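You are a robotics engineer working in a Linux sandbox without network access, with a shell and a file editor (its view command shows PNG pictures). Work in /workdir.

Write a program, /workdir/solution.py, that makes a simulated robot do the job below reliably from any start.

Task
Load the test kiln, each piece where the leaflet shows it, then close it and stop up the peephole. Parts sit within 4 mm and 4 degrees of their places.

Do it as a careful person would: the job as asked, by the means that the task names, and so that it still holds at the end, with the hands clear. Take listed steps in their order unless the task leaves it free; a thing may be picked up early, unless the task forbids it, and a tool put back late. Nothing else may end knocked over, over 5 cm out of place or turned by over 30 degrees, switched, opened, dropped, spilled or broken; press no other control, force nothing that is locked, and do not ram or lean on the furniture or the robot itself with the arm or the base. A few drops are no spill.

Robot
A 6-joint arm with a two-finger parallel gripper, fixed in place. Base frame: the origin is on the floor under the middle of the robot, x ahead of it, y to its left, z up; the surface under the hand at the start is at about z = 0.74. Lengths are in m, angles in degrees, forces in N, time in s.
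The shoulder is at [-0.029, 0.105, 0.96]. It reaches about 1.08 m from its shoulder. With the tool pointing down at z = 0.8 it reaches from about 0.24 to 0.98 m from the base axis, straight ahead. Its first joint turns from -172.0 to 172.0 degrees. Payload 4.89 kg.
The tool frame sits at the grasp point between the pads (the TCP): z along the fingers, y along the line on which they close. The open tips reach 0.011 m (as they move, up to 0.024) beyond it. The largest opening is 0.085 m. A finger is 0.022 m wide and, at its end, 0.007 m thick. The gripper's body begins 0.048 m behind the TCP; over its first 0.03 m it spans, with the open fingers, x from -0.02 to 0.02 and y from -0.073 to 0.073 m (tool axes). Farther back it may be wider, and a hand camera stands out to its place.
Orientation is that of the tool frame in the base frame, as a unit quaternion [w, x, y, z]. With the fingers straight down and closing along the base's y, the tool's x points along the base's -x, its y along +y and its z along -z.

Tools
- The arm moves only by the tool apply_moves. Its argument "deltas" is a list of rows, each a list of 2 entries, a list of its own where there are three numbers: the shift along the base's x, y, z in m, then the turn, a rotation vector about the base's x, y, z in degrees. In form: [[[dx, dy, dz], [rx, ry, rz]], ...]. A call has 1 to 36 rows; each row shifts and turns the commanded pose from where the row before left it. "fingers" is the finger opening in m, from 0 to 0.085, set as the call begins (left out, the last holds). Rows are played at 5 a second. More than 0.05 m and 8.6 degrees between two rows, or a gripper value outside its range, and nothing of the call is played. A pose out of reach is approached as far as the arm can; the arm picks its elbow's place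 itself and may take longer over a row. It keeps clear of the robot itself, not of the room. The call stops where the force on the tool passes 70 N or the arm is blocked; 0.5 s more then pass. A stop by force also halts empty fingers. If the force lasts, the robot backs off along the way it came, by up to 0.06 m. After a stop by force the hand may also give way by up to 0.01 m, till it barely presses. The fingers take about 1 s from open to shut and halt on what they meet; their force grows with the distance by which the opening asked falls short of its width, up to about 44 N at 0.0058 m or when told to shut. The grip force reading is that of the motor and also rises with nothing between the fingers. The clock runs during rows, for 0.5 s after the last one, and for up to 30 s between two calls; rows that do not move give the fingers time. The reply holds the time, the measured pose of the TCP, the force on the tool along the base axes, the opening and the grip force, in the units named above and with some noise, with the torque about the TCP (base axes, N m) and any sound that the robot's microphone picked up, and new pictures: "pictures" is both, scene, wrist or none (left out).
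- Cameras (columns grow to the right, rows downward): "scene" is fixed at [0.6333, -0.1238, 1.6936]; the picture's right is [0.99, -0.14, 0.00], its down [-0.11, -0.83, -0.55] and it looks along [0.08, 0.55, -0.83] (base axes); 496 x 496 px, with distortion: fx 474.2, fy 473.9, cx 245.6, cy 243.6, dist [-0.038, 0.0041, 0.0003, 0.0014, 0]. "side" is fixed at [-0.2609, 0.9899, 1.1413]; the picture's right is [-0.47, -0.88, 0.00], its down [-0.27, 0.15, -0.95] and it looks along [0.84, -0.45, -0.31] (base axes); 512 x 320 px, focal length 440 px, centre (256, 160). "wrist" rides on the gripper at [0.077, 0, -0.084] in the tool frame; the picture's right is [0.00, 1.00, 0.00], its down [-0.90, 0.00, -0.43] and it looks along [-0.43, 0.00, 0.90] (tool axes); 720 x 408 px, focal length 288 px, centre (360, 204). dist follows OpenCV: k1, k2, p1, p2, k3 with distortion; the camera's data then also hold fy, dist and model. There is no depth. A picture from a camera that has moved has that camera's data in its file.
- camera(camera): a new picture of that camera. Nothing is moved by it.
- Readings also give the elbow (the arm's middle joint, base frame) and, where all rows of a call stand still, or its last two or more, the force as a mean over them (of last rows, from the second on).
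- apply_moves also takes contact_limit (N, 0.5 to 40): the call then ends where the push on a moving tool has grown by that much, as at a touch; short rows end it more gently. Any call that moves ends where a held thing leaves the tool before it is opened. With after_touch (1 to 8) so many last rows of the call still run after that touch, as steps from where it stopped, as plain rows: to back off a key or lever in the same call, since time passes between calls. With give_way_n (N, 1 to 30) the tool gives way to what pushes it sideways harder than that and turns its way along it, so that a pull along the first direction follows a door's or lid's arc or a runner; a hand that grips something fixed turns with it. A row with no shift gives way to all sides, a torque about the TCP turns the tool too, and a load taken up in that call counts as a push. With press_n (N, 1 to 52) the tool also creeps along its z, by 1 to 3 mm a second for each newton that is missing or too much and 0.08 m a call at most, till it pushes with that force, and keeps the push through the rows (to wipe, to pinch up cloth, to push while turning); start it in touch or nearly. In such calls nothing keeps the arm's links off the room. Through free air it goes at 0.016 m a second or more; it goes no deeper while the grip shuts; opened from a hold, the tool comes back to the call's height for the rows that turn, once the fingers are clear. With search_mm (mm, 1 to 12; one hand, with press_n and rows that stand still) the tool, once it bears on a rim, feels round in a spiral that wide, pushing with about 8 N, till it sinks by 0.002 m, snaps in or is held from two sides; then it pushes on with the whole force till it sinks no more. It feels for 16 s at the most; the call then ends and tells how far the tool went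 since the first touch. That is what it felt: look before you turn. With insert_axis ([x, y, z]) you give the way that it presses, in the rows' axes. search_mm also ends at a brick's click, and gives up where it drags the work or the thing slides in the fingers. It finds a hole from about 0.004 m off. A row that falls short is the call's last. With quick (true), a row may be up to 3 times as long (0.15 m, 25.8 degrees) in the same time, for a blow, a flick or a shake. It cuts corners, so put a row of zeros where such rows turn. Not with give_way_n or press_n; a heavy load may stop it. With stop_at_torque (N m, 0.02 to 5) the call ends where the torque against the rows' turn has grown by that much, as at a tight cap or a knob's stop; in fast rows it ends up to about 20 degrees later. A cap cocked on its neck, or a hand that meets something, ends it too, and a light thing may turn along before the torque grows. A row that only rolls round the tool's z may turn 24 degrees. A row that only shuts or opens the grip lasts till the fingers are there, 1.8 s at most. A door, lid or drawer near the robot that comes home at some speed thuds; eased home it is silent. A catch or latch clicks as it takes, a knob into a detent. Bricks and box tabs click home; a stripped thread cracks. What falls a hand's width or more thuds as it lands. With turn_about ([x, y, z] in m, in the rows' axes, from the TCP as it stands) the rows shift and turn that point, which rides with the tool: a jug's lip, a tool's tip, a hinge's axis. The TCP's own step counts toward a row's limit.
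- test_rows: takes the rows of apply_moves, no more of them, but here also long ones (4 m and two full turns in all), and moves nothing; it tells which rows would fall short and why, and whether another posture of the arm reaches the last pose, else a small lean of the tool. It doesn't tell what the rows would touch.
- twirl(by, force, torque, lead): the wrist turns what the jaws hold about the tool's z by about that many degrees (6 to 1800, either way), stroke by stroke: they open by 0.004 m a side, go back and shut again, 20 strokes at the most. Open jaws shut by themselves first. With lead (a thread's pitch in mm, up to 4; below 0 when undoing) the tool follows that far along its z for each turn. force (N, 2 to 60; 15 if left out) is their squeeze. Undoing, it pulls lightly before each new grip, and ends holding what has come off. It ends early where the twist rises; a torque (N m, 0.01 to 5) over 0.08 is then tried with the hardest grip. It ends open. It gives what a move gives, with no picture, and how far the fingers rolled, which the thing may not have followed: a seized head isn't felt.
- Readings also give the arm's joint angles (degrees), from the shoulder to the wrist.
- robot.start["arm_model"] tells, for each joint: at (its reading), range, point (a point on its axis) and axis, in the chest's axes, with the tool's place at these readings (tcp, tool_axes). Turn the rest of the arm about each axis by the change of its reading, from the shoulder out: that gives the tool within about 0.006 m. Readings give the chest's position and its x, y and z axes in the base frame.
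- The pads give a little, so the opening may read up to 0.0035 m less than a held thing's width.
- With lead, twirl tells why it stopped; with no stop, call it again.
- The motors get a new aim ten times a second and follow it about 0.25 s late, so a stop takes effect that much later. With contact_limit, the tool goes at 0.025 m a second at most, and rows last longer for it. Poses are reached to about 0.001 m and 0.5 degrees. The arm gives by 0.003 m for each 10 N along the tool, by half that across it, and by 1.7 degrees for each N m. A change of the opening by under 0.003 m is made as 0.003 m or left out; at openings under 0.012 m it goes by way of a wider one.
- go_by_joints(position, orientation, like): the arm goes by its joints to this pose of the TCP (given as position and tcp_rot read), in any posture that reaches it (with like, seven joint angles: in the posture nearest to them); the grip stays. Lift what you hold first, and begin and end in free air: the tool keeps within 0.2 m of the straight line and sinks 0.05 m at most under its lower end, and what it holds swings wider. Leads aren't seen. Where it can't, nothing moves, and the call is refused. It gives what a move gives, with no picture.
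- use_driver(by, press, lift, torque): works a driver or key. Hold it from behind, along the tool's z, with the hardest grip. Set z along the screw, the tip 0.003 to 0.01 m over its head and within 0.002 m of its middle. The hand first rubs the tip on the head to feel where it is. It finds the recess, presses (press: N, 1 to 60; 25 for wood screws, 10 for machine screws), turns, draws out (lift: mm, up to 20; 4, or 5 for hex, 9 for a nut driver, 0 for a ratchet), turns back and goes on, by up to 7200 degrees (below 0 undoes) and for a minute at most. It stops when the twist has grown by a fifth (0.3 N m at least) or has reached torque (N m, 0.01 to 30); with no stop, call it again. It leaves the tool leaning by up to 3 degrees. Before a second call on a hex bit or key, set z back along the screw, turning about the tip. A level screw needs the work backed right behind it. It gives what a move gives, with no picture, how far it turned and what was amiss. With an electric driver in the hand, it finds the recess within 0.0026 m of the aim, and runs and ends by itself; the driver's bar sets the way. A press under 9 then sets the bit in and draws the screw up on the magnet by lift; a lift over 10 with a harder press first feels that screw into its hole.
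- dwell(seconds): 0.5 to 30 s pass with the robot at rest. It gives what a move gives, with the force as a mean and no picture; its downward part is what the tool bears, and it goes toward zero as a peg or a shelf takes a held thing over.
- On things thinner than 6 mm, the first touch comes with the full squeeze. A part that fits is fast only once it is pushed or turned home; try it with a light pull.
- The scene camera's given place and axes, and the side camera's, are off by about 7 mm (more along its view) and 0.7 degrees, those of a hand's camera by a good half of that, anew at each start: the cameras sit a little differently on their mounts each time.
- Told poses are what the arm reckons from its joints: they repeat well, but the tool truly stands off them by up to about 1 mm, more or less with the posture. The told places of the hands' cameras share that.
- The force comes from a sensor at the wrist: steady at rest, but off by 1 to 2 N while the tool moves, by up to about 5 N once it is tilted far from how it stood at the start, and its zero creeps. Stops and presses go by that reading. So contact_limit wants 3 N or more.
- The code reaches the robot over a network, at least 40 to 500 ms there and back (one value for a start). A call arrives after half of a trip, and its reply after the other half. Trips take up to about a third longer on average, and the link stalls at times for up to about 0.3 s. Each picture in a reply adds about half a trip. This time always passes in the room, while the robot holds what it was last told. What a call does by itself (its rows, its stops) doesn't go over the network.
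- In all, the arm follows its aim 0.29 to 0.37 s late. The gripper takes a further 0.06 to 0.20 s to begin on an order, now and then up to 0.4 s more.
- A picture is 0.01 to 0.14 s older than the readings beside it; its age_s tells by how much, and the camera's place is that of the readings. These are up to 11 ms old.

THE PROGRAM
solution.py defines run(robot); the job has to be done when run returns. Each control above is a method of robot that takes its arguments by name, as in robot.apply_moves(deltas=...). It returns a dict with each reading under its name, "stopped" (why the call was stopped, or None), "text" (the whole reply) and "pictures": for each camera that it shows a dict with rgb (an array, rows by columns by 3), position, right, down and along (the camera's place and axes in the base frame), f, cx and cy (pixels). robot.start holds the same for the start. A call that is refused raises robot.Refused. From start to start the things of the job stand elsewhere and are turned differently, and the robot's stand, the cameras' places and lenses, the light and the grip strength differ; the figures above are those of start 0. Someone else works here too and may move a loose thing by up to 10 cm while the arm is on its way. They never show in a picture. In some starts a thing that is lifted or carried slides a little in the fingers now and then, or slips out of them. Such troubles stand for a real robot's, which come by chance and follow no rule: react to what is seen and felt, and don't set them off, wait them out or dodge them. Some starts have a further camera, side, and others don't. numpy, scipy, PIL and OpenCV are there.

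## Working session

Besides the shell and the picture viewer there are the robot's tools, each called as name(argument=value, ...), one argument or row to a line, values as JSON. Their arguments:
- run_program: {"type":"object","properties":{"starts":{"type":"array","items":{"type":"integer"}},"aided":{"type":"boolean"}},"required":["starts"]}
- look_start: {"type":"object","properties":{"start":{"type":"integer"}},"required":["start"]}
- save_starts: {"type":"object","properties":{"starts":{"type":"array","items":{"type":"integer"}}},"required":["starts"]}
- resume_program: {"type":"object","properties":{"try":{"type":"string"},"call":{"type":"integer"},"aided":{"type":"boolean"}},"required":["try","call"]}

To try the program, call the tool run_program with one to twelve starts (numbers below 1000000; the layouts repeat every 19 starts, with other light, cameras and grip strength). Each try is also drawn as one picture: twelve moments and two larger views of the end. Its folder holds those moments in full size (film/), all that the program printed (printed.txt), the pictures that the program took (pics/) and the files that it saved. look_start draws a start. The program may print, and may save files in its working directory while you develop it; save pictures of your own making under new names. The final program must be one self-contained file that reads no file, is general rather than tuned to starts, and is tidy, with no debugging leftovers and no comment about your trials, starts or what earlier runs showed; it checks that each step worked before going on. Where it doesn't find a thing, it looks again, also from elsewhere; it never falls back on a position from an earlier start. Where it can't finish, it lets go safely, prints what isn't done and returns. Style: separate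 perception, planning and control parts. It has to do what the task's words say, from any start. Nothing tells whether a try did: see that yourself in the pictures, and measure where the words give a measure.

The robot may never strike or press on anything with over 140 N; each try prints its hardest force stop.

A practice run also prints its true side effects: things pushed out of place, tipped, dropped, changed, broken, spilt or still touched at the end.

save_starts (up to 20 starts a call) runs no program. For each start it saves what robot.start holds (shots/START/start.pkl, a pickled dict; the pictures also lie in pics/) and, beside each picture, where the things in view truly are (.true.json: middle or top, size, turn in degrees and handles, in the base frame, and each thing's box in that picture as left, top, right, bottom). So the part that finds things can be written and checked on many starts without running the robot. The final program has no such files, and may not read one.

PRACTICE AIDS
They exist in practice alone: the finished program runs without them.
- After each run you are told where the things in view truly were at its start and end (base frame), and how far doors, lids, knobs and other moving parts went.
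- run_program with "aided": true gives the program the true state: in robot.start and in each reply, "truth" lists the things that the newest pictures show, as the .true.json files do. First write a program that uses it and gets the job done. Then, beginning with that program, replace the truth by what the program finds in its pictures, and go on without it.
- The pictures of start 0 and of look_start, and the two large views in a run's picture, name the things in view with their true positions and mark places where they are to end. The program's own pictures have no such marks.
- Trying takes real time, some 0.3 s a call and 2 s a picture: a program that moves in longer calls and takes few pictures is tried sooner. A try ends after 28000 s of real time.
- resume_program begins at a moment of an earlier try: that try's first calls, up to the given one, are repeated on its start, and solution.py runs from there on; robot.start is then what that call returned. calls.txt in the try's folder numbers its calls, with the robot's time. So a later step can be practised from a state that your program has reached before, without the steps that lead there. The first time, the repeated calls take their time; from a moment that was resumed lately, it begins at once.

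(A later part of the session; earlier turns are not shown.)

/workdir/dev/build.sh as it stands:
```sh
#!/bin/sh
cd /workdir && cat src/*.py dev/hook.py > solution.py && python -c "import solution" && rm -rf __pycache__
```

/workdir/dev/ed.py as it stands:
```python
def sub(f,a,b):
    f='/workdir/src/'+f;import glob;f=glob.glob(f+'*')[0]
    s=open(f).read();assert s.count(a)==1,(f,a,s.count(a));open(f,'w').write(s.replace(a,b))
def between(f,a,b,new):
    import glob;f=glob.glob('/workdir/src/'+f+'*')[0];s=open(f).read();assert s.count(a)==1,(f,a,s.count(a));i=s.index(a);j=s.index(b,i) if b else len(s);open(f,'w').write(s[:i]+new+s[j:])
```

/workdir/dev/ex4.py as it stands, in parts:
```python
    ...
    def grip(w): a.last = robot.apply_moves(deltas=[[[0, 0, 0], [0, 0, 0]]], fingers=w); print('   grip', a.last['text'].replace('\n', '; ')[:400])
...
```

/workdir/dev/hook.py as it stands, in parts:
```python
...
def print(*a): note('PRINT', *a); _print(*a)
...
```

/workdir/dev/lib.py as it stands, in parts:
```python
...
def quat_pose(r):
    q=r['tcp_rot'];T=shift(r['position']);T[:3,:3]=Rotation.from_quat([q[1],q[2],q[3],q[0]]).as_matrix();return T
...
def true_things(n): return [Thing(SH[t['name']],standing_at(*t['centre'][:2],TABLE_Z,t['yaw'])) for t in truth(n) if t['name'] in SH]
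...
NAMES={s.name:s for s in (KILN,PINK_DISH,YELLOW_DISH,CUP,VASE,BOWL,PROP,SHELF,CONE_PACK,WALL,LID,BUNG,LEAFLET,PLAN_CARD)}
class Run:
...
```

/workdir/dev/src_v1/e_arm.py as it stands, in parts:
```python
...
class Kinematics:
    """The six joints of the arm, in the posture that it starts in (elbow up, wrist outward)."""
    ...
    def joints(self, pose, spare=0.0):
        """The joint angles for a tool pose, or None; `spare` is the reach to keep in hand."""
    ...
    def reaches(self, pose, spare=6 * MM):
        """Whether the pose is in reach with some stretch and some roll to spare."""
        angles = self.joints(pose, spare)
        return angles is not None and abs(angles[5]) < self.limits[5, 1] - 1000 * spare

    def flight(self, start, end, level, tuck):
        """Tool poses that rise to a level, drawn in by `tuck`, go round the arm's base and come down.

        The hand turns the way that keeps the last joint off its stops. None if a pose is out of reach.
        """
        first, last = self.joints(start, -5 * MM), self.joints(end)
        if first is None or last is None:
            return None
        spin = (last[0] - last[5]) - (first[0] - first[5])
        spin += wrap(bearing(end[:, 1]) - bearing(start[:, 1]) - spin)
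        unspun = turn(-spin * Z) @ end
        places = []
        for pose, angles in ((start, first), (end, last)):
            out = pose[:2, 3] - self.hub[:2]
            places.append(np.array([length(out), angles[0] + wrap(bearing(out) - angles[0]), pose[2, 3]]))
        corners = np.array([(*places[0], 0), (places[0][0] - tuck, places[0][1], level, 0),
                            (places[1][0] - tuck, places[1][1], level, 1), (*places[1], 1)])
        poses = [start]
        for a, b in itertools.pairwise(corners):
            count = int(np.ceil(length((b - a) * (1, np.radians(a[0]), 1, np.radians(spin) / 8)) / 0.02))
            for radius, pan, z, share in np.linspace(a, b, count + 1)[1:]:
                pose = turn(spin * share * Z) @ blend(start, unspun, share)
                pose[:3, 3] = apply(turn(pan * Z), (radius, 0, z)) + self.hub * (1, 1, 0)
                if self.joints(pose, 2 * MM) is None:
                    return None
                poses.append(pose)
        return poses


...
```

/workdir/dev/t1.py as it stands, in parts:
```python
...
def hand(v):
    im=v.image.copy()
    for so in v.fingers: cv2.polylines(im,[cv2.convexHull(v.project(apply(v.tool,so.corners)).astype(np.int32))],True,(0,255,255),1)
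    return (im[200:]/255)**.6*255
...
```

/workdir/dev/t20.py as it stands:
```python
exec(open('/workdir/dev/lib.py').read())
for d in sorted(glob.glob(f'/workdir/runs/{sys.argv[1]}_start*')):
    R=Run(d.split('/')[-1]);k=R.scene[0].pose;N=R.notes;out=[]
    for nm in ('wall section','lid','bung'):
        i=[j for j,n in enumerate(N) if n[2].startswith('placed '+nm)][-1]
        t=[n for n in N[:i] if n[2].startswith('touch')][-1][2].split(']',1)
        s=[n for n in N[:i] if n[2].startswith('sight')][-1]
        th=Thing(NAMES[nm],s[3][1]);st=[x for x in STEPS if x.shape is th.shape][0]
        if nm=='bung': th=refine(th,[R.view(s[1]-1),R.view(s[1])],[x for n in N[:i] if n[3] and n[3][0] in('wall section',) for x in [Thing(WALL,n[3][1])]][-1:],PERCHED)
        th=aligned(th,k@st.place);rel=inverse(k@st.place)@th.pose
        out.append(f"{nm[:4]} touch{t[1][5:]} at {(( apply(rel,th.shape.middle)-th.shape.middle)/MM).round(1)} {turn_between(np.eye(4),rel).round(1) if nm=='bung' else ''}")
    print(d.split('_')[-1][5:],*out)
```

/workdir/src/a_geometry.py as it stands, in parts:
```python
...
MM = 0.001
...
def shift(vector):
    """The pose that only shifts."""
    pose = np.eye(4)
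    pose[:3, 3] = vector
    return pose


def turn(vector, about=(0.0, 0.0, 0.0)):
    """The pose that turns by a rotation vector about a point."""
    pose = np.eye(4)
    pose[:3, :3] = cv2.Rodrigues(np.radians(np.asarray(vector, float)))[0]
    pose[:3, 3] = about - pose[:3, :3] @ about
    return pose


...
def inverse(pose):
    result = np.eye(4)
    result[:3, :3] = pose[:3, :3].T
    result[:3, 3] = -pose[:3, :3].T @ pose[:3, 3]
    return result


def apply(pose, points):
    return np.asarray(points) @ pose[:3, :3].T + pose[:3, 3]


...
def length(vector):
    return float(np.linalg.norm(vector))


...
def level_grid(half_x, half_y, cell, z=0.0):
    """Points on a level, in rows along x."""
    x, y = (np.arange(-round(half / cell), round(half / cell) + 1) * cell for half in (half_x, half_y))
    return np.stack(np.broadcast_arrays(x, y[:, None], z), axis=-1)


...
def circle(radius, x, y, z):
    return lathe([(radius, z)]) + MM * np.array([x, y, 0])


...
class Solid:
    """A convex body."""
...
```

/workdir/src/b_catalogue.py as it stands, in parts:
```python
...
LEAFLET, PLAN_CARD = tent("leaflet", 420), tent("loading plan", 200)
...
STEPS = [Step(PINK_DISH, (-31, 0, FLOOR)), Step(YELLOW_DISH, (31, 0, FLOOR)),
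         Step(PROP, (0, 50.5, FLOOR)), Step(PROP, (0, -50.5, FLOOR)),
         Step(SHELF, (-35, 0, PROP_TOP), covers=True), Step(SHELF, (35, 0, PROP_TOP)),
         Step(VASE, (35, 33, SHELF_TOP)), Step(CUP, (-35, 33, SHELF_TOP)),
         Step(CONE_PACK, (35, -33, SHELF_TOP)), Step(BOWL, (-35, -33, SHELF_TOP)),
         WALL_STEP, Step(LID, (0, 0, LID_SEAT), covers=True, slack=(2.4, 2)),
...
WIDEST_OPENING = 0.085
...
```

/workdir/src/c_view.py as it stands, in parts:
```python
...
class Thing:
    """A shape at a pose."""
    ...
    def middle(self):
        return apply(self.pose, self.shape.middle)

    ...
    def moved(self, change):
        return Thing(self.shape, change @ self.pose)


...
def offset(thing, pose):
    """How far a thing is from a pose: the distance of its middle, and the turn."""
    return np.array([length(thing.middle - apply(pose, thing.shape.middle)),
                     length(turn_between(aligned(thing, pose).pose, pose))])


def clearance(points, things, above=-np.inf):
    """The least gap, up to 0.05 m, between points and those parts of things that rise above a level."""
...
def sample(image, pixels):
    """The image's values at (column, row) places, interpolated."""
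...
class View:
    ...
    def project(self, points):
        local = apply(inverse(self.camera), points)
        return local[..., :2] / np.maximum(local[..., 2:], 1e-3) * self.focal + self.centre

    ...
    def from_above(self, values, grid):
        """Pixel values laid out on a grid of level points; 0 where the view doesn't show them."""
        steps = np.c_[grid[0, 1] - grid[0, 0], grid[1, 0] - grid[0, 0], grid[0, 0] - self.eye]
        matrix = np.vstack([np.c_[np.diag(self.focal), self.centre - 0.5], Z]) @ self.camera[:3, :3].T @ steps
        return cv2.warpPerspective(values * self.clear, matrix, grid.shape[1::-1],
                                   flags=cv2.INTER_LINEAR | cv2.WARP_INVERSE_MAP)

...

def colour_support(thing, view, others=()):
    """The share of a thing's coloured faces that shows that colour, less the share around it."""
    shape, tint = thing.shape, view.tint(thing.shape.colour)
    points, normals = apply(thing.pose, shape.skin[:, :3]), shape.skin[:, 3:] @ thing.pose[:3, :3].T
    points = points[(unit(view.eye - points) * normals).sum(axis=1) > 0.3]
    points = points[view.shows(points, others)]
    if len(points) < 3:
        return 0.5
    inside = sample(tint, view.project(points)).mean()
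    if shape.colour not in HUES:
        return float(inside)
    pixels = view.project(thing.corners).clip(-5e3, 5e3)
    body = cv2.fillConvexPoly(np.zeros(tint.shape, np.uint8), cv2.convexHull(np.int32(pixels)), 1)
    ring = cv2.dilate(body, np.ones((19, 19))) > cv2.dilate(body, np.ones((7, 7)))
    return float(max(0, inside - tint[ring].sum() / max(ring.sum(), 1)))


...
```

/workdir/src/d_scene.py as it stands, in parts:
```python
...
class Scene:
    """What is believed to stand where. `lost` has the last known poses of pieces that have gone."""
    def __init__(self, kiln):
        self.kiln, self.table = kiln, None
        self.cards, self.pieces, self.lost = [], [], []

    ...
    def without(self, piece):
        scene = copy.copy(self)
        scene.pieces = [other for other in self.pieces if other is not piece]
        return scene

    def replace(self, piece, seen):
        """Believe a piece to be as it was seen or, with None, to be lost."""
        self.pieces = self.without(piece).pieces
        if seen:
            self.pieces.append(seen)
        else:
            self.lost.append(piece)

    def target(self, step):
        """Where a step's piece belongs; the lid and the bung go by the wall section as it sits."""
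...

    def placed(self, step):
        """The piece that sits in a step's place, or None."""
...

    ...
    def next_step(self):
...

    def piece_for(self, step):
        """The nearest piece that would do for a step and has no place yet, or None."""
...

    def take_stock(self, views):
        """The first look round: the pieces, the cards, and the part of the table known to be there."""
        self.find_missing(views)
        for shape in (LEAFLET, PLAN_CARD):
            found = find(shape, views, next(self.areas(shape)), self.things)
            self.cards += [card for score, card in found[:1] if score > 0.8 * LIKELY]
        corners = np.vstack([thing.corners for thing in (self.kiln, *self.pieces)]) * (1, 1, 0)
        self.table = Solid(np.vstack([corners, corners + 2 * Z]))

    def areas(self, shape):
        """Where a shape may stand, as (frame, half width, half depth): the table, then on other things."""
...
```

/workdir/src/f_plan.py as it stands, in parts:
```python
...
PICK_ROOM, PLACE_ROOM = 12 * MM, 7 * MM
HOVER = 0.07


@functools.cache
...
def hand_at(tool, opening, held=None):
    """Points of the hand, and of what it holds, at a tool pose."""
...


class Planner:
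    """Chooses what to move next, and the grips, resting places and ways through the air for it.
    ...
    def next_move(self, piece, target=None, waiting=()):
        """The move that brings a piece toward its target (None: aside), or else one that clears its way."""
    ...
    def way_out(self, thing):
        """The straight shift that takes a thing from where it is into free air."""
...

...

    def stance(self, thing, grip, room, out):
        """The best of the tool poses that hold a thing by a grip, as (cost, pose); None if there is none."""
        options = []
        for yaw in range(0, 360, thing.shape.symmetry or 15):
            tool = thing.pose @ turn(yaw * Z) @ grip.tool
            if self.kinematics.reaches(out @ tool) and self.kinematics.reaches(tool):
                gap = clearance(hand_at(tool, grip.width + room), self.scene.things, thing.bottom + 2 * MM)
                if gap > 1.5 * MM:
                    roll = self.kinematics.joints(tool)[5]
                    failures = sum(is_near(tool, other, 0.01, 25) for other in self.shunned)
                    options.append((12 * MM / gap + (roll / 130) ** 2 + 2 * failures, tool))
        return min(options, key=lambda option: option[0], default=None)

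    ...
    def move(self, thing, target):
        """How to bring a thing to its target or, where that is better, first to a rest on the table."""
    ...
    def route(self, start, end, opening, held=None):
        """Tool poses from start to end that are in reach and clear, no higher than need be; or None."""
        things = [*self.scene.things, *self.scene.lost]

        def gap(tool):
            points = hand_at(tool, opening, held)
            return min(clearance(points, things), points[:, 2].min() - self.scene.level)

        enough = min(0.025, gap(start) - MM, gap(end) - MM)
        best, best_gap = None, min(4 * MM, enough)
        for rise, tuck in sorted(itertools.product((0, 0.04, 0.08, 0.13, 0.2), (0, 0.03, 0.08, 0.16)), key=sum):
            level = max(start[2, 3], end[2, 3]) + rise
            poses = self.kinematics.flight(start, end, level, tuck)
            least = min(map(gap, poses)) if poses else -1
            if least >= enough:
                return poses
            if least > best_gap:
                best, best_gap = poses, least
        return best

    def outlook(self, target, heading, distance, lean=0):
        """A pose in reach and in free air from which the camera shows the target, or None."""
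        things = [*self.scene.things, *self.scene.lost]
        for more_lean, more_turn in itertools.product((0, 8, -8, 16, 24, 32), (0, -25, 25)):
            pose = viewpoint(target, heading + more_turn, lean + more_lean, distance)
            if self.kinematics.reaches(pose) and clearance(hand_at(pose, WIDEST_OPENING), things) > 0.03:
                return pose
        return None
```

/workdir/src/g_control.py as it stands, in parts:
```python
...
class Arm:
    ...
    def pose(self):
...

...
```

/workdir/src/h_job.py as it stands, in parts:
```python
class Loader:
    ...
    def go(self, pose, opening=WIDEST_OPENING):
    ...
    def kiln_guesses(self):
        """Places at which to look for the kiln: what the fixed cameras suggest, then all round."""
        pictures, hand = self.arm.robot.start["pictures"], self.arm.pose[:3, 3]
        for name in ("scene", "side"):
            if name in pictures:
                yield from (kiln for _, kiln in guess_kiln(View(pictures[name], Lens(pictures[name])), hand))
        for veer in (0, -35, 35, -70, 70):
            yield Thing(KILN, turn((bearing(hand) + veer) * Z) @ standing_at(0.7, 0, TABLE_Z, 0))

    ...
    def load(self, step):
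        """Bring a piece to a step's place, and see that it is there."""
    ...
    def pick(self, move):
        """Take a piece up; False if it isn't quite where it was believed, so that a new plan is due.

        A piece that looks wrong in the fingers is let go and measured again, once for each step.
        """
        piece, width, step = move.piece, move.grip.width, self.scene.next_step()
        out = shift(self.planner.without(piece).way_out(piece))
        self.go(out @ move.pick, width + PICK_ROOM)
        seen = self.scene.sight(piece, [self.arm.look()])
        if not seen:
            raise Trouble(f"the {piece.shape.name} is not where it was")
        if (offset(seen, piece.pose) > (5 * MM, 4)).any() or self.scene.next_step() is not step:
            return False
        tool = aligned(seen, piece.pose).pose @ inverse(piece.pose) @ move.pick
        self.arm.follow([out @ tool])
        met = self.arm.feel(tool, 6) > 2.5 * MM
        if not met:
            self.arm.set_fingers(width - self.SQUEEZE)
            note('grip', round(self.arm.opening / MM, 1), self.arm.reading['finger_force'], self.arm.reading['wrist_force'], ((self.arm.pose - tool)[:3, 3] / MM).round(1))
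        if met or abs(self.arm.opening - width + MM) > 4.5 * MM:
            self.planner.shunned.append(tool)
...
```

```bash
cd /workdir && export OMP_NUM_THREADS=1 OPENBLAS_NUM_THREADS=1 && cp -r src dev/src_v2 && python - <<'E'
exec(open('/workdir/dev/ed.py').read())
sub('c','''def colour_support(''','''def table_ends(kiln, pieces, views):
    """Where the table ends, along the kiln's x: at the first long edges left and right of the pieces."""
    local = level_grid(1, 0.15, 2 * MM) - 0.05 * Y
    grid, across = apply(kiln.pose, local), 4 * MM * kiln.pose[:3, 0]
    total = count = 0
    for view in views:
        left, right = (sample(view.image, view.project(grid + side * across)) for side in (-1, 1))
        step = np.linalg.norm(left - right, axis=2) / (left.mean(axis=2) + 25)
        seen = view.from_above(1, grid)
        total, count = total + seen * step / (step + 0.12), count + seen
    clarity = np.median(total / np.maximum(count, 1), axis=0)
    clarity -= cv2.blur(clarity[None], (41, 1))[0]
    taken = apply(inverse(kiln.pose), np.vstack([thing.corners for thing in (kiln, *pieces)]))[:, 0]
    ends = []
    for side in (-1, 1):
        outward = side * local[0, :, 0]
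        beyond = outward > min((side * taken).max(), 0.9)
        ends.append(side * outward[beyond & (clarity >= 0.5 * clarity[beyond].max())].min())
        note('end', ends[-1].round(3), clarity[beyond].max().round(2), clarity[beyond & (outward < 0.585)].max(initial=0).round(2), (side * taken).max().round(3))
    return ends


def colour_support(''')
E
cat > dev/t32.py <<'E'
exec(open('/workdir/dev/lib.py').read())
def note(*a): print(*a[1:],end=' | ')
for i,d in enumerate(sorted(glob.glob('/workdir/runs/01[56]_start*')+glob.glob('/workdir/runs/023_start*'))):
    R=Run(d.split('/')[-1]);V=[R.view(i) for i in range(11)];k=R.scene[0];t0=time.time()
    table_ends(k,[t for t in R.scene[1:] if t.shape not in(LEAFLET,PLAN_CARD)],V)
    print(d.split('/')[-1],round(time.time()-t0,1))
E
python dev/t32.py; cat dev/t9.py
```

```text
-0.596 0.67 0.01 0.521 | 0.596 0.28 0.01 0.521 | 015_start0 0.5
-0.594 0.6 0.02 0.52 | 0.596 0.26 0.01 0.486 | 015_start10 0.4
-0.596 0.64 0.01 0.524 | 0.596 0.34 0.01 0.521 | 015_start3 0.5
-0.596 0.67 0.01 0.431 | 0.596 0.34 0.09 0.47 | 015_start9 0.5
-0.596 0.61 0.06 0.469 | 0.596 0.23 0.04 0.561 | 016_start20 0.4
-0.596 0.66 0.06 0.475 | 0.596 0.28 0.01 0.511 | 016_start21 0.5
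-0.596 0.66 0.03 0.466 | 0.594 0.3 0.1 0.488 | 016_start23 0.7
-0.596 0.66 0.0 0.523 | 0.594 0.31 0.0 0.529 | 016_start24 0.5
-0.594 0.67 0.08 0.476 | 0.596 0.31 0.11 0.526 | 016_start25 0.5
-0.596 0.64 0.02 0.533 | 0.596 0.28 0.02 0.515 | 016_start26 0.4
-0.596 0.66 0.02 0.527 | 0.596 0.28 0.02 0.548 | 016_start27 0.4
-0.594 0.59 0.0 0.577 | 0.596 0.22 0.02 0.478 | 016_start30 0.4
-0.596 0.62 0.0 0.557 | 0.596 0.27 0.03 0.497 | 016_start31 0.5
-0.596 0.67 0.01 0.488 | 0.596 0.29 0.06 0.456 | 016_start32 0.4
-0.596 0.66 0.01 0.511 | 0.596 0.28 0.01 0.487 | 016_start35 0.4
-0.594 0.67 0.01 0.518 | 0.596 0.31 0.1 0.51 | 016_start36 0.5
-0.596 0.61 0.04 0.535 | 0.596 0.25 0.0 0.563 | 023_start33 0.5
-0.596 0.66 0.02 0.505 | 0.596 0.24 0.1 0.535 | 023_start34 0.5
-0.596 0.65 0.04 0.517 | 0.596 0.36 0.04 0.526 | 023_start37 0.5
-0.596 0.61 0.02 0.525 | 0.596 0.28 0.0 0.521 | 023_start41 0.5
-0.596 0.66 0.0 0.556 | 0.596 0.32 0.06 0.498 | 023_start50 0.6
-0.596 0.67 0.0 0.511 | 0.596 0.31 0.02 0.487 | 023_start54 0.6
exec(open('/workdir/dev/lib.py').read())
cal=pickle.load(open('dev/cal.pkl','rb'))
def layout(n):
    s=pickle.load(open(f'shots/{n}/start.pkl','rb'));kin=Kinematics(s)
    if n in cal: k=Thing(KILN,cal[n][0])
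    else:
        k=guess_kiln(View(s['pictures']['scene'],Lens(s['pictures']['scene'])),np.array(s['position']))[0];k=Thing(KILN,standing_at(*k.pose[:2,3],TABLE_Z,-45))
    sc=Scene(k);sc.pieces=true_things(n);c=np.vstack([t.corners for t in sc.things]);sc.table=Solid(np.vstack([c*(1,1,0),c*(1,1,0)+2*Z]))
    return sc,Planner(kin,sc)
def play(sc,P):
    out=''
    for _ in range(20):
        st=sc.next_step()
        if not st: break
        out+=' | '+st.shape.name[:4]
        for i in range(10):
            if sc.placed(st): break
            t1=time.time();m=P.next_move(sc.piece_for(st),sc.target(st))
            if m is None: return out+' NONE'
            t=m.piece;Q=P.without(t);held=Thing(t.shape,inverse(m.grip.tool));e=Thing(t.shape,m.target)
            r=Q.route(shift(Q.way_out(t))@m.pick,shift(Q.way_out(e))@m.target@m.grip.tool,m.grip.width,held)
            if m.cost>5 or i or r is None or t.shape is not st.shape: out+=' %sc%.1f g%.1f%s(%.0fs)'%('' if t.shape is st.shape else '['+t.shape.name+']',m.cost,m.grip.cost,'' if r else ' NOROUTE',time.time()-t1)
            sc.replace(t,e)
        else: return out+' LOOP'
    return out
if __name__=='__main__' and sys.argv[0].endswith('t9.py'):
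  for n in map(int,sys.argv[1:]):
    t0=time.time();o=play(*layout(n));print(n,round(time.time()-t0),o,flush=True)
```

```bash
cd /workdir && export OMP_NUM_THREADS=1 OPENBLAS_NUM_THREADS=1 && python - <<'E'
exec(open('/workdir/dev/ed.py').read())
sub('c','''clarity >= 0.5 * clarity[beyond].max())].min())
        note('end', ends[-1].round(3), clarity[beyond].max().round(2), clarity[beyond & (outward < 0.585)].max(initial=0).round(2), (side * taken).max().round(3))
''','''clarity >= 0.65 * clarity[beyond].max())].min())
        note('end', ends[-1].round(3))
''')
sub('d','''        self.kiln, self.table = kiln, None
''','''        self.kiln, self.table, self.ends = kiln, None, (-1.0, 1.0)
''')
sub('d','''        """The first look round: the pieces, the cards, and the part of the table known to be there."""''',
'''        """The first look round: the pieces, the cards, the part of the table in use, and its ends."""''')
sub('d','''        self.table = Solid(np.vstack([corners, corners + 2 * Z]))
''','''        self.table = Solid(np.vstack([corners, corners + 2 * Z]))
        self.ends = table_ends(self.kiln, self.pieces, views)
''')
sub('e','''    def flight(''','''    def housing(self, pose):
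        """Points round the housing at the forearm's end, which stands out to the right of the hand."""
        pan, lift, elbow = self.joints(pose, -5 * MM)[:3]
        end = apply(turn(lift * Y), self.upper * Z + apply(turn(elbow * Y), self.fore * Z))
        return self.hub + apply(turn(pan * Z), end + circle(40, 0, -20, 0))

    def flight(''')
sub('f','''    def stance(self, thing, grip, room, out):''','''    def overhang(self, tool, points):
        """How far the arm, with these points of its hand, passes an end of the table, where a wall may be."""
        x = apply(inverse(self.scene.kiln.pose), np.vstack([points, self.kinematics.housing(tool)]))[:, 0]
        return max(self.scene.ends[0] - x.min(), x.max() - self.scene.ends[1])

    def stance(self, thing, grip, room, out):''')
sub('f','''                gap = clearance(hand_at(tool, grip.width + room), self.scene.things, thing.bottom + 2 * MM)
''','''                hand = hand_at(tool, grip.width + room)
                gap = clearance(hand, self.scene.things, thing.bottom + 2 * MM)
''')
sub('f','''                    options.append((12 * MM / gap + (roll / 130) ** 2 + 2 * failures, tool))''',
'''                    overhang = max(0, self.overhang(tool, hand) + 0.01) / 0.008
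                    options.append((12 * MM / gap + (roll / 130) ** 2 + 2 * failures + overhang ** 3, tool))''')
between('f','''        things = [*self.scene.things, *self.scene.lost]

        def gap(tool):''','''            poses = self.kinematics.flight(''','''        if any(self.kinematics.joints(tool, -5 * MM) is None for tool in (start, end)):
            return None
        things = [*self.scene.things, *self.scene.lost]
        ends = [(tool, hand_at(tool, opening, held)) for tool in (start, end)]
        leeway = max(0.025, *(self.overhang(tool, points) + 0.01 for tool, points in ends))
        cruise = max(tool[2, 3] + max(0, self.scene.level + CLUTTER - points[:, 2].min()) for tool, points in ends)

        def gap(tool):
            points = hand_at(tool, opening, held)
            return min(clearance(points, things), points[:, 2].min() - self.scene.level,
                       leeway - self.overhang(tool, points))

        enough = min(0.025, gap(start) - MM, gap(end) - MM)
        best, best_gap = None, min(4 * MM, enough)
        for rise, tuck in sorted(itertools.product((0, 0.04, 0.08, 0.13, 0.2), (0, 0.03, 0.08, 0.16)), key=sum):
''')
sub('f','''self.kinematics.flight(start, end, level, tuck)''','''self.kinematics.flight(start, end, cruise + rise, tuck)''')
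sub('f','''HOVER = 0.07
''','''HOVER = 0.07
CLUTTER = 0.12  # the height up to which things that are no part of the job may stand on the table
''')
sub('f','''            if self.kinematics.reaches(pose) and clearance(hand_at(pose, WIDEST_OPENING), things) > 0.03:
''','''            hand = hand_at(pose, WIDEST_OPENING)
            if self.kinematics.reaches(pose) and clearance(hand, things) > 0.03 and self.overhang(pose, hand) < 0:
''')
between('e','''        The hand turns the way that keeps''','''        spin = (last''','''        The hand turns the way that keeps the last joint off its stops. None if a pose is out of reach.
        """
        first, last = self.joints(start, -5 * MM), self.joints(end, -5 * MM)
''')
sub('h','''        self.go(out @ move.pick, width + PICK_ROOM)
''','''        try:
            self.go(out @ move.pick, width + PICK_ROOM)
        except Trouble:
            self.planner.shunned.append(move.pick)
            raise
''')
sub('h','''for veer in (0, -35, 35, -70, 70):''','''for veer in (0, 25, -25):''')
E
cat > dev/t33.py <<'E'
# offline planner on the surveyed scene of each layout
exec(open('/workdir/dev/lib.py').read())
RUNS={}
for d in sorted(glob.glob('/workdir/runs/01[56]_start*')+glob.glob('/workdir/runs/023_start*')): RUNS[int(d.split('start')[1])%19]=d.split('/')[-1]
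def layout(n):
    R=Run(RUNS[n]);sc=Scene(R.scene[0]);sc.pieces=true_things(n);sc.cards=[t for t in R.scene if t.shape in(LEAFLET,PLAN_CARD)]
    c=np.vstack([t.corners for t in (sc.kiln,*sc.pieces)]);sc.table=Solid(np.vstack([c*(1,1,0),c*(1,1,0)+2*Z]));sc.ends=(-.596,.596)
    return sc,Planner(Kinematics(R.start),sc),quat_pose(R.start)
def step(sc,P,st,here):
    out=''
    for i in range(10):
        if sc.placed(st): return out,here
        t1=time.time();m=P.next_move(sc.piece_for(st),sc.target(st))
        if m is None: return out+' NONE',None
        t=m.piece;Q=P.without(t);held=Thing(t.shape,inverse(m.grip.tool));e=Thing(t.shape,m.target)
        a,b=shift(Q.way_out(t))@m.pick,shift(Q.way_out(e))@m.target@m.grip.tool
        r0=P.route(here,a,m.grip.width+PICK_ROOM);r=Q.route(a,b,m.grip.width,held);here=b
        if r0 is None or r is None: return out+' NOROUTE',None
        def right(p,h): return apply(inverse(sc.kiln.pose),np.vstack([hand_at(p,m.grip.width+PICK_ROOM,h),P.kinematics.housing(p)]))[:,0].max()-.596
        o=max(max(right(p,None) for p in r0),max(right(p,held) for p in r))
        if m.cost>6 or i or o>-.01 or t.shape is not st.shape: out+=' %sc%.1f g%.1f%s(%.0fs)'%('' if t.shape is st.shape else '['+t.shape.name+']',m.cost,m.grip.cost,' o%.0f'%(o/MM) if o>-.01 else '',time.time()-t1)
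        sc.replace(t,e)
    return out+' LOOP',None
def play(sc,P,here):
    out=''
    while here is not None and (st:=sc.next_step()):
        o,here=step(sc,P,st,here)
        if o: out+=' | '+st.shape.name[:4]+o
    return out
if __name__=='__main__' and sys.argv[0].endswith('t33.py'):
  for n in map(int,sys.argv[1:]):
    t0=time.time();o=play(*layout(n));print(n,round(time.time()-t0),o,flush=True)
E
(python dev/t33.py 0 1 2 3 4 5 6 7 8 9 > /tmp/a.txt 2>&1 &  python dev/t33.py 10 11 12 13 14 15 16 17 18 > /tmp/b.txt 2>&1; wait); cat /tmp/a.txt /tmp/b.txt
```

```text
0 12  | wall c8.7 g7.0(2s)
1 10  | prop c8.1 g3.3(0s) | bung c12.7 g3.0(2s) c3.7 g0.2(1s)
2 8  | wall c10.7 g8.5(0s)
3 14  | wall c12.1 g2.5(5s) c1.8 g0.0(1s)
4 13 
5 9 
6 7  | bung c7.4 g2.2(0s)
7 10 
8 9  | wall c11.7 g2.5(2s) c1.7 g0.0(1s)
9 7  | wall c6.9 g5.2(0s)
10 11  | prop c7.4 g2.2(1s)
11 11  | prop c7.3 g1.9(1s)
12 10 
13 7 
14 14  | blue c1.3 g0.2 o-6(1s)
15 10 
16 9  | wall c10.7 g8.5(0s) | bung c9.5 g0.0(2s) c4.4 g0.2(1s)
17 7 
18 11  | bung c9.9 g0.2(2s) c4.1 g0.2(1s)
```

```bash
cd /workdir && export OMP_NUM_THREADS=1 OPENBLAS_NUM_THREADS=1 && cat > dev/t34.py <<'E'
# pieces shoved to random places up to 10 cm away: is there a plan, and how near the wall does it go?
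exec(open('/workdir/dev/t33.py').read())
rng=np.random.default_rng(int(sys.argv[1]));T=time.time();cnt=Counter()
while time.time()-T<float(sys.argv[2]):
    n=rng.integers(19);sc,P,here=layout(n);k=rng.integers(13)
    for st in STEPS[:k]: sc.replace(sc.piece_for(st),Thing(st.shape,sc.target(st)))
    st=STEPS[k];p=sc.piece_for(st);a=rng.uniform(0,360)
    q=p.moved(shift(apply(turn(a*Z),rng.uniform(.05,.1)*X))@turn(rng.uniform(-20,20)*Z,p.middle))
    c=apply(inverse(sc.kiln.pose),q.corners)
    if abs(c[:,0]).max()>.59 or c[:,1].min()<-.215 or clearance(q.shell,sc.without(p).things)<.008: continue
    if len(sys.argv)>3 and c[:,0].max()<.53: continue
    sc.replace(p,q);o,here=step(sc,P,st,here);cnt[here is None]+=1
    if here is None or ' o' in o and ' o-' not in o: print(n,st.shape.name,apply(inverse(sc.kiln.pose),q.middle)[:2].round(3),round(length(q.middle[:2]-P.kinematics.hub[:2]),2),o,flush=True)
print(cnt)
E
(python dev/t34.py 1 240 > /tmp/a.txt 2>&1 &  python dev/t34.py 2 240 right > /tmp/b.txt 2>&1; wait); cat /tmp/a.txt /tmp/b.txt; python - <<'E'
exec(open('/workdir/dev/lib.py').read())
R=Run('023_start37');K=Kinematics(R.start)
for n in (269,272,276): print(apply(inverse(R.scene[0].pose),K.housing(quat_pose(R.calls[n-1][3])))[:,0].max())
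E
```

```text
16 wall section [-0.35   0.243] 1.08  NONE
2 wall section [-0.339  0.273] 1.13  NONE
1 bung [0.238 0.218] 1.05  NONE
16 cone pack [ 0.559 -0.002] 1.05  NONE
3 wall section [-0.426  0.23 ] 1.13  NONE
2 wall section [-0.297  0.21 ] 1.05  NONE
2 wall section [-0.413  0.203] 1.08  NONE
2 wall section [-0.392  0.265] 1.14  NONE
Counter({False: 251, True: 8})
16 cone pack [ 0.536 -0.005] 1.04  NONE
16 cone pack [ 0.57  -0.026] 1.04  NONE
2 cone pack [0.531 0.018] 0.99  NONE
2 cone pack [ 0.55  -0.023] 0.97  c63.3 g1.0 o21(1s)
16 cone pack [ 0.553 -0.062] 1.0  NONE
2 cone pack [ 0.571 -0.037] 0.97  c7.4 g2.0 o3(0s)
4 lid [0.448 0.126] 1.07  NONE
16 cone pack [ 0.538 -0.017] 1.03  NONE
10 bung [ 0.575 -0.161] 0.77  c16.3 g4.2 o1(3s) c3.7 g0.2(1s)
4 lid [0.441 0.128] 1.06  NONE
4 bung [ 0.55  -0.152] 0.9  c8.9 g4.0 o1(2s)
16 cone pack [ 0.554 -0.034] 1.02  NONE
Counter({False: 144, True: 8})
0.6339871227356155
0.6260483145874285
0.6245258748660385
```

```bash
cd /workdir && export OMP_NUM_THREADS=1 OPENBLAS_NUM_THREADS=1 && cat > dev/t35.py <<'E'
# where were moved pieces found again?
exec(open('/workdir/dev/lib.py').read())
for d in [x for a in sys.argv[1:] for x in sorted(glob.glob(f'/workdir/runs/{a}_*'))]:
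    try: R=Run(d.split('/')[-1])
    except Exception: continue
    if not R.scene: continue
    k=inverse(R.scene[0].pose);hub=Kinematics(R.start).hub[:2];why=''
    for n,i,t,th,_ in R.notes:
        if t.startswith('PRINT'): why=t[6:]
        if t.startswith('found') and i>11 and th and 'left the tool' not in why:
            q=Thing(NAMES[th[0]],th[1]);p=min((o for o in R.scene if o.shape is q.shape),key=lambda o:length(o.middle-q.middle))
            print(d.split('/')[-1],q.shape.name,apply(k,p.middle)[:2].round(2),apply(k,q.middle)[:2].round(2),'r',round(length(p.middle[:2]-hub),2),round(length(q.middle[:2]-hub),2),'turn',round(offset(q,p.pose)[1]),why[-30:])
E
python dev/t35.py 012 013 014 015 016 023
```

```text
014_start0 shelf [-0.18 -0.12] [ 0.16 -0.08] r 0.7 0.75 turn 78 ng in the kiln is out of place
014_start0 shelf [-0.17  0.05] [0.06 0.12] r 0.87 0.93 turn 66 ng in the kiln is out of place
014_start0 shelf [-0.17  0.05] [0.3  0.01] r 0.87 0.87 turn 44 ng in the kiln is out of place
014_start0 shelf [-0.17  0.05] [0.3  0.01] r 0.87 0.87 turn 44 ng in the kiln is out of place
014_start10 shelf [-0.16 -0.12] [ 0.16 -0.07] r 0.62 0.65 turn 72 ng in the kiln is out of place
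014_start10 shelf [-0.16 -0.12] [ 0.15 -0.07] r 0.62 0.65 turn 72 ng in the kiln is out of place
014_start10 shelf [-0.16 -0.12] [ 0.03 -0.  ] r 0.62 0.71 turn 18 ng in the kiln is out of place
014_start10 shelf [-0.16 -0.12] [0.3  0.01] r 0.62 0.76 turn 80 dish: it is nowhere to be seen
014_start3 yellow dish [ 0.16 -0.19] [ 0.11 -0.17] r 0.63 0.64 turn 0 ish: the fingers met something
014_start3 shelf [-0.14 -0.11] [ 0.16 -0.07] r 0.72 0.75 turn 62 ng in the kiln is out of place
014_start3 shelf [-0.14 -0.11] [ 0.16 -0.07] r 0.72 0.75 turn 62 ng in the kiln is out of place
014_start3 shelf [-0.14 -0.11] [-0.16 -0.07] r 0.72 0.76 turn 61 ng in the kiln is out of place
014_start3 shelf [-0.14 -0.11] [-0.16 -0.07] r 0.72 0.76 turn 61 ng in the kiln is out of place
014_start9 green vase [ 0.18 -0.05] [-0.3 -0.1] r 0.77 0.78 turn 0 green vase is not where it was
014_start9 blue cup [ 0.42 -0.19] [-0.16 -0.01] r 0.73 0.82 turn 0 gers did not shut on the piece
014_start9 shelf [ 0.04 -0.16] [0.03 0.  ] r 0.65 0.81 turn 79 ng in the kiln is out of place
015_start10 prop [-0.42 -0.08] [-0.42 -0.08] r 0.77 0.77 turn 0 rop: the fingers met something
015_start3 shelf [-0.14 -0.11] [-0.16 -0.15] r 0.72 0.69 turn 1 elf: the fingers met something
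016_start20 yellow dish [ 0.27 -0.05] [0.27 0.01] r 0.8 0.85 turn 0 ellow dish is not where it was
016_start27 lid [0.35 0.06] [ 0.3  -0.01] r 0.94 0.86 turn 0 gers did not shut on the piece
016_start32 yellow dish [ 0.19 -0.13] [ 0.14 -0.11] r 0.68 0.68 turn 0 ish: the fingers met something
016_start35 yellow dish [-0.   -0.16] [-0.07 -0.17] r 0.65 0.64 turn 0 gers did not shut on the piece
016_start35 prop [-0.4  -0.12] [-0.43 -0.02] r 0.74 0.84 turn 13 prop: no grip serves
023_start37 shelf [-0.14 -0.16] [-0.08 -0.16] r 0.62 0.61 turn 4  the shelf is not where it was
```

```bash
cd /workdir && sed -n '/p3[1-6] /p' runs/023_start37/notes.txt | cut -c1-150 | head -30; grep -h square runs/023*/notes.txt; python dev/t20.py 023
```

```text
100 p31 sight prop 0.89 [0.0019 0.1125]
100 p31 move shelf 1.2 0.0 [ 48.  36. 104. 140.  90. -89.] 
102 p32 sight shelf 0.93 [0.001 0.045]
106 p32 grip 53.2 19.4 [1.0, 0.6, 1.1] [0.1 0.  0.5]
107 p33 hold shelf 0.04 0.07 [ 0.2 -0.8 -1.2] [ 0.3  0.4 -0.7] 
110 p33 move shelf 1.2 0.0 [ 48.  36. 104. 140.  90. -89.] 
112 p34 sight shelf 0.38 [0.0133 4.2106]
112 p34 PRINT shelf: the shelf is not where it was
116 p36 found shelf 0.85 [-0.084 -0.157  0.004] 0
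272 p70 square -0.5 [ 1.8  0.1 -0.1] [-0.5  0.6  0.4] 3
271 p70 square 1.7 [ 4.1 -0.1 -0.4] [ 1.6  0.2 -1.1] 3
317 p86 square -0.6 [5.6 1.2 0.6] [-0.5 -0.8  1.1] 3
344 p92 square -1.6 [ 5.5 -0.5 -0.1] [-1.6 -0.6  1.2] 3
268 p70 square -1.2 [ 3.6 -0.8  0.4] [-1.2  0.   0.6] 3
288 p74 square -1.6 [ 3.  -0.9 -0. ] [-1.6 -0.5 -0.8] 3
33 wall touch [-0.4 -2.7 -0.3] at [-1.  -0.9 -0.2]  lid touch [-0.3 -0.2 -0.5] at [-1.4 -0.5 -1. ]  bung touch [-2.3  2.1  1.2] at [-1.8 -0.5  1.1] [3.7 1.2 0.5]
34 wall touch [-1.4 -1.  -0.4] at [-1.4 -1.   0.2]  lid touch [-0.3 -0.7 -0.6] at [-0.8 -1.1 -0.8]  bung touch [ 1.5 -0.3  1.7] at [-0.2 -0.2 -1.5] [5.3 0.4 0.1]Traceback (most recent call last):
  File "/workdir/dev/t20.py", line 5, in <module>
    i=[j for j,n in enumerate(N) if n[2].startswith('placed '+nm)][-1]
      ~~~~~~~~~~~~~~~~~~~~~~~~~~~~~~~~~~~~~~~~~~~~~~~~~~~~~~~~~~~~^^^^
IndexError: list index out of range
```

```bash
cd /workdir && sh dev/build.sh && cat > dev/end.py <<'E'
# true end state of wall, lid and bung in aided runs
import pickle,glob,sys,re
for d in [x for a in sys.argv[1:] for x in sorted(glob.glob(f'/workdir/runs/{a}_*'))]:
    L=pickle.load(open(d+'/log.pkl','rb'));last={};tilts={}
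    for s in L['shots']:
        T=s['truth'] or []
        for t in (T['things'] if isinstance(T,dict) else T): last[t['name']]=t
    sq=[re.sub(r'\s+',' ',n[2][7:]) for n in L['notes'] if n[2].startswith('square')]
    print(d.split('/')[-1],{k.split()[-1]:v.get('tilt') for k,v in last.items() if v.get('tilt')},sq)
E
```

```text
(no output)
```

run_program(
  starts=[37,41,52,46,39,43],
  aided=true,
)

```text
start 37: the program ran to its end; ended at 737 s after 310 calls; force stops 0; side effects: none; picture: runs/025_start37/film.png
truly, at the start (base frame, m): kiln prop middle [0.201, 0.832, 0.759], turned -37.0 degrees; kiln shelf middle [0.314, 0.653, 0.744], turned -46.0 degrees; kiln prop middle [0.207, 0.727, 0.759], turned -41.0 degrees; kiln shelf middle [0.36, 0.54, 0.744], turned 47.0 degrees; pink unfired dish middle [0.637, 0.294, 0.751], turned -112.0 degrees; yellow unfired dish middle [0.674, 0.463, 0.751], turned -128.0 degrees; blue unfired cup middle [0.795, 0.179, 0.759], turned 146.0 degrees; green unfired vase middle [0.467, 0.443, 0.761], turned -38.0 degrees; purple unfired bowl middle [0.553, 0.358, 0.754], turned -61.0 degrees; witness cone pack middle [0.748, 0.463, 0.758], turned 45.0 degrees; kiln wall section middle [0.409, 0.827, 0.795], turned -53.0 degrees; kiln lid middle [0.85, 0.356, 0.766], turned -44.0 degrees; peephole bung middle [0.913, 0.192, 0.752], turned 41.0 degrees
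truly, at the end (base frame, m): kiln prop middle [0.538, 0.523, 0.802], turned 135.0 degrees; kiln shelf middle [0.597, 0.534, 0.825], turned -45.0 degrees; kiln prop middle [0.608, 0.595, 0.802], turned 135.0 degrees; kiln shelf middle [0.547, 0.583, 0.825], turned -45.0 degrees; pink unfired dish middle [0.55, 0.581, 0.794], turned -70.0 degrees; blue unfired cup middle [0.571, 0.607, 0.849], turned 84.0 degrees; green unfired vase middle [0.621, 0.557, 0.851], turned -44.0 degrees; purple unfired bowl middle [0.524, 0.56, 0.844], turned -103.0 degrees; kiln wall section middle [0.573, 0.559, 0.83], turned -45.0 degrees; kiln lid middle [0.573, 0.559, 0.904], turned -44.0 degrees; peephole bung middle [0.53, 0.466, 0.848], turned -45.0 degrees
shelf: the fingers did not shut on the piece
The kiln is loaded and closed, and the peephole is stopped.

start 41: the program ran to its end; ended at 707 s after 293 calls; force stops 0; side effects: none; picture: runs/025_start41/film.png
truly, at the start (base frame, m): kiln prop middle [0.247, 0.756, 0.759], turned 121.0 degrees; kiln shelf middle [0.365, 0.702, 0.744], turned -53.0 degrees; kiln prop middle [0.278, 0.861, 0.759], turned 125.0 degrees; kiln shelf middle [0.431, 0.617, 0.744], turned -17.0 degrees; pink unfired dish middle [0.521, 0.42, 0.751], turned 78.0 degrees; yellow unfired dish middle [0.591, 0.346, 0.751], turned -9.0 degrees; blue unfired cup middle [0.684, 0.305, 0.759], turned 160.0 degrees; green unfired vase middle [0.779, 0.499, 0.761], turned 84.0 degrees; purple unfired bowl middle [0.654, 0.413, 0.754], turned 135.0 degrees; witness cone pack middle [0.861, 0.142, 0.758], turned -23.0 degrees; kiln wall section middle [0.435, 0.973, 0.795], turned 90.0 degrees; kiln lid middle [0.901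, 0.368, 0.766], turned -45.0 degrees; peephole bung middle [0.813, 0.267, 0.752], turned -142.0 degrees
truly, at the end (base frame, m): kiln prop middle [0.643, 0.63, 0.802], turned -45.0 degrees; kiln shelf middle [0.632, 0.569, 0.825], turned -45.0 degrees; kiln prop middle [0.573, 0.558, 0.802], turned -45.0 degrees; kiln shelf middle [0.583, 0.618, 0.825], turned -45.0 degrees; pink unfired dish middle [0.586, 0.616, 0.794], turned 124.0 degrees; yellow unfired dish middle [0.63, 0.572, 0.794], turned -52.0 degrees; blue unfired cup middle [0.606, 0.642, 0.849], turned 109.0 degrees; green unfired vase middle [0.656, 0.593, 0.851], turned 105.0 degrees; purple unfired bowl middle [0.56, 0.596, 0.844], turned -107.0 degrees; witness cone pack middle [0.61, 0.546, 0.848], turned -45.0 degrees; kiln wall section middle [0.609, 0.594, 0.83], turned -45.0 degrees; kiln lid middle [0.609, 0.594, 0.904], turned -46.0 degrees; peephole bung middle [0.566, 0.501, 0.848], turned -45.0 degrees; test kiln leaflet middle [0.838, 0.813, 0.873], turned -50.0 degrees
The kiln is loaded and closed, and the peephole is stopped.

start 52: the program ran to its end; ended at 757 s after 302 calls; force stops 0; side effects: none; picture: runs/025_start52/film.png
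truly, at the start (base frame, m): kiln prop middle [0.214, 0.639, 0.759], turned -47.0 degrees; kiln shelf middle [0.271, 0.543, 0.744], turned -42.0 degrees; kiln prop middle [0.078, 0.72, 0.759], turned 33.0 degrees; kiln shelf middle [0.392, 0.556, 0.744], turned -40.0 degrees; pink unfired dish middle [0.496, 0.259, 0.751], turned 152.0 degrees; yellow unfired dish middle [0.745, 0.053, 0.751], turned -155.0 degrees; blue unfired cup middle [0.875, 0.022, 0.759], turned -141.0 degrees; green unfired vase middle [0.751, 0.386, 0.761], turned -108.0 degrees; purple unfired bowl middle [0.642, 0.274, 0.754], turned 26.0 degrees; witness cone pack middle [0.689, 0.543, 0.758], turned 118.0 degrees; kiln wall section middle [0.333, 0.822, 0.795], turned -22.0 degrees; kiln lid middle [0.821, 0.245, 0.766], turned -46.0 degrees; peephole bung middle [0.653, 0.142, 0.752], turned 127.0 degrees
truly, at the end (base frame, m): kiln prop middle [0.573, 0.489, 0.802], turned 135.0 degrees; kiln shelf middle [0.562, 0.428, 0.825], turned -45.0 degrees; kiln prop middle [0.501, 0.417, 0.802], turned -45.0 degrees; kiln shelf middle [0.512, 0.477, 0.825], turned -45.0 degrees; pink unfired dish middle [0.515, 0.475, 0.794], turned 137.0 degrees; yellow unfired dish middle [0.56, 0.431, 0.794], turned 169.0 degrees; blue unfired cup middle [0.536, 0.501, 0.849], turned -111.0 degrees; green unfired vase middle [0.586, 0.451, 0.851], turned -45.0 degrees; purple unfired bowl middle [0.489, 0.455, 0.844], turned 40.0 degrees; witness cone pack middle [0.538, 0.404, 0.848], turned 135.0 degrees; kiln wall section middle [0.538, 0.453, 0.83], turned -45.0 degrees; kiln lid middle [0.539, 0.453, 0.904], turned -45.0 degrees; peephole bung middle [0.494, 0.36, 0.848], turned -45.0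 degrees; test kiln leaflet middle [0.769, 0.685, 0.873], turned -48.0 degrees
yellow dish: the fingers did not shut on the piece
The kiln is loaded and closed, and the peephole is stopped.

start 46: the program ran to its end; ended at 756 s after 305 calls; force stops 0; side effects: none; picture: runs/025_start46/film.png
truly, at the start (base frame, m): kiln prop middle [0.254, 0.719, 0.759], turned -20.0 degrees; kiln shelf middle [0.385, 0.689, 0.744], turned -41.0 degrees; kiln prop middle [0.299, 0.835, 0.759], turned -50.0 degrees; kiln shelf middle [0.442, 0.622, 0.744], turned -48.0 degrees; pink unfired dish middle [0.502, 0.465, 0.751], turned 115.0 degrees; yellow unfired dish middle [0.957, 0.128, 0.751], turned -14.0 degrees; blue unfired cup middle [0.726, 0.383, 0.759], turned -87.0 degrees; green unfired vase middle [0.747, 0.227, 0.761], turned 20.0 degrees; purple unfired bowl middle [0.853, 0.517, 0.754], turned -84.0 degrees; witness cone pack middle [0.836, 0.201, 0.758], turned 109.0 degrees; kiln wall section middle [0.466, 0.948, 0.795], turned -160.0 degrees; kiln lid middle [0.936, 0.349, 0.766], turned -54.0 degrees; peephole bung middle [0.694, 0.309, 0.752], turned -106.0 degrees
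truly, at the end (base frame, m): kiln prop middle [0.68, 0.595, 0.802], turned -45.0 degrees; kiln shelf middle [0.668, 0.534, 0.825], turned -45.0 degrees; kiln prop middle [0.608, 0.523, 0.802], turned 135.0 degrees; kiln shelf middle [0.618, 0.583, 0.825], turned -45.0 degrees; pink unfired dish middle [0.622, 0.581, 0.794], turned 105.0 degrees; yellow unfired dish middle [0.666, 0.536, 0.794], turned -19.0 degrees; blue unfired cup middle [0.642, 0.607, 0.849], turned -146.0 degrees; green unfired vase middle [0.692, 0.557, 0.851], turned -15.0 degrees; purple unfired bowl middle [0.595, 0.56, 0.844], turned -105.0 degrees; kiln wall section middle [0.644, 0.559, 0.83], turned -45.0 degrees; kiln lid middle [0.644, 0.559, 0.904], turned -45.0 degrees; peephole bung middle [0.601, 0.466, 0.848], turned -45.0 degrees; test kiln leaflet middle [0.882, 0.776, 0.873], turned -56.0 degrees
green vase: the fingers did not shut on the piece
The kiln is loaded and closed, and the peephole is stopped.

start 39: the program ran to its end; ended at 707 s after 291 calls; force stops 0; side effects: none; picture: runs/025_start39/film.png
truly, at the start (base frame, m): kiln prop middle [0.284, 0.848, 0.759], turned -43.0 degrees; kiln shelf middle [0.344, 0.685, 0.744], turned -48.0 degrees; kiln prop middle [0.26, 0.782, 0.759], turned 143.0 degrees; kiln shelf middle [0.416, 0.621, 0.744], turned -46.0 degrees; pink unfired dish middle [0.544, 0.446, 0.751], turned -59.0 degrees; yellow unfired dish middle [0.767, 0.366, 0.751], turned 135.0 degrees; blue unfired cup middle [0.641, 0.36, 0.759], turned 73.0 degrees; green unfired vase middle [0.721, 0.453, 0.761], turned 24.0 degrees; purple unfired bowl middle [0.794, 0.491, 0.754], turned -21.0 degrees; witness cone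 pack middle [0.828, 0.245, 0.758], turned -54.0 degrees; kiln wall section middle [0.431, 0.883, 0.795], turned -42.0 degrees; kiln lid middle [0.963, 0.311, 0.766], turned 55.0 degrees; peephole bung middle [0.839, 0.568, 0.752], turned 53.0 degrees
truly, at the end (base frame, m): kiln prop middle [0.572, 0.559, 0.802], turned -45.0 degrees; kiln shelf middle [0.633, 0.57, 0.825], turned -45.0 degrees; kiln prop middle [0.644, 0.63, 0.802], turned -45.0 degrees; kiln shelf middle [0.583, 0.619, 0.825], turned -45.0 degrees; pink unfired dish middle [0.586, 0.617, 0.794], turned -53.0 degrees; yellow unfired dish middle [0.63, 0.572, 0.794], turned 134.0 degrees; blue unfired cup middle [0.607, 0.642, 0.849], turned 45.0 degrees; green unfired vase middle [0.656, 0.593, 0.851], turned 55.0 degrees; purple unfired bowl middle [0.559, 0.596, 0.844], turned -61.0 degrees; witness cone pack middle [0.609, 0.546, 0.848], turned -45.0 degrees; kiln wall section middle [0.608, 0.595, 0.83], turned -45.0 degrees; kiln lid middle [0.608, 0.595, 0.904], turned 45.0 degrees; peephole bung middle [0.564, 0.502, 0.848], turned -45.0 degrees; test kiln leaflet middle [0.811, 0.86, 0.873], turned -48.0 degrees
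The kiln is loaded and closed, and the peephole is stopped.

start 43: the program ran to its end; ended at 730 s after 281 calls; force stops 0; side effects: none; picture: runs/025_start43/film.png
truly, at the start (base frame, m): kiln prop middle [0.243, 0.676, 0.759], turned 39.0 degrees; kiln shelf middle [0.308, 0.642, 0.744], turned -41.0 degrees; kiln prop middle [0.139, 0.771, 0.759], turned -77.0 degrees; kiln shelf middle [0.364, 0.571, 0.744], turned -48.0 degrees; pink unfired dish middle [0.912, 0.181, 0.751], turned -148.0 degrees; yellow unfired dish middle [0.737, 0.485, 0.751], turned 144.0 degrees; blue unfired cup middle [0.785, 0.098, 0.759], turned 142.0 degrees; green unfired vase middle [0.458, 0.461, 0.761], turned 72.0 degrees; purple unfired bowl middle [0.71, 0.262, 0.754], turned -26.0 degrees; witness cone pack middle [0.612, 0.334, 0.758], turned -113.0 degrees; kiln wall section middle [0.378, 0.923, 0.795], turned 72.0 degrees; kiln lid middle [0.846, 0.361, 0.766], turned -35.0 degrees; peephole bung middle [0.529, 0.368, 0.752], turned 43.0 degrees
truly, at the end (base frame, m): kiln prop middle [0.609, 0.594, 0.802], turned -45.0 degrees; kiln shelf middle [0.598, 0.535, 0.825], turned -45.0 degrees; kiln prop middle [0.537, 0.523, 0.802], turned 135.0 degrees; kiln shelf middle [0.548, 0.583, 0.825], turned -45.0 degrees; pink unfired dish middle [0.551, 0.581, 0.794], turned -60.0 degrees; yellow unfired dish middle [0.595, 0.537, 0.794], turned 148.0 degrees; blue unfired cup middle [0.571, 0.607, 0.849], turned 120.0 degrees; green unfired vase middle [0.621, 0.557, 0.851], turned 56.0 degrees; purple unfired bowl middle [0.526, 0.561, 0.844], turned -3.0 degrees; witness cone pack middle [0.574, 0.51, 0.848], turned -45.0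 degrees; kiln wall section middle [0.573, 0.56, 0.83], turned -45.0 degrees; kiln lid middle [0.572, 0.559, 0.904], turned -45.0 degrees; peephole bung middle [0.529, 0.466, 0.848], turned -45.0 degrees; test kiln leaflet middle [0.737, 0.747, 0.873], turned -37.0 degrees
prop: the prop is not as it was put
The kiln is loaded and closed, and the peephole is stopped.
```

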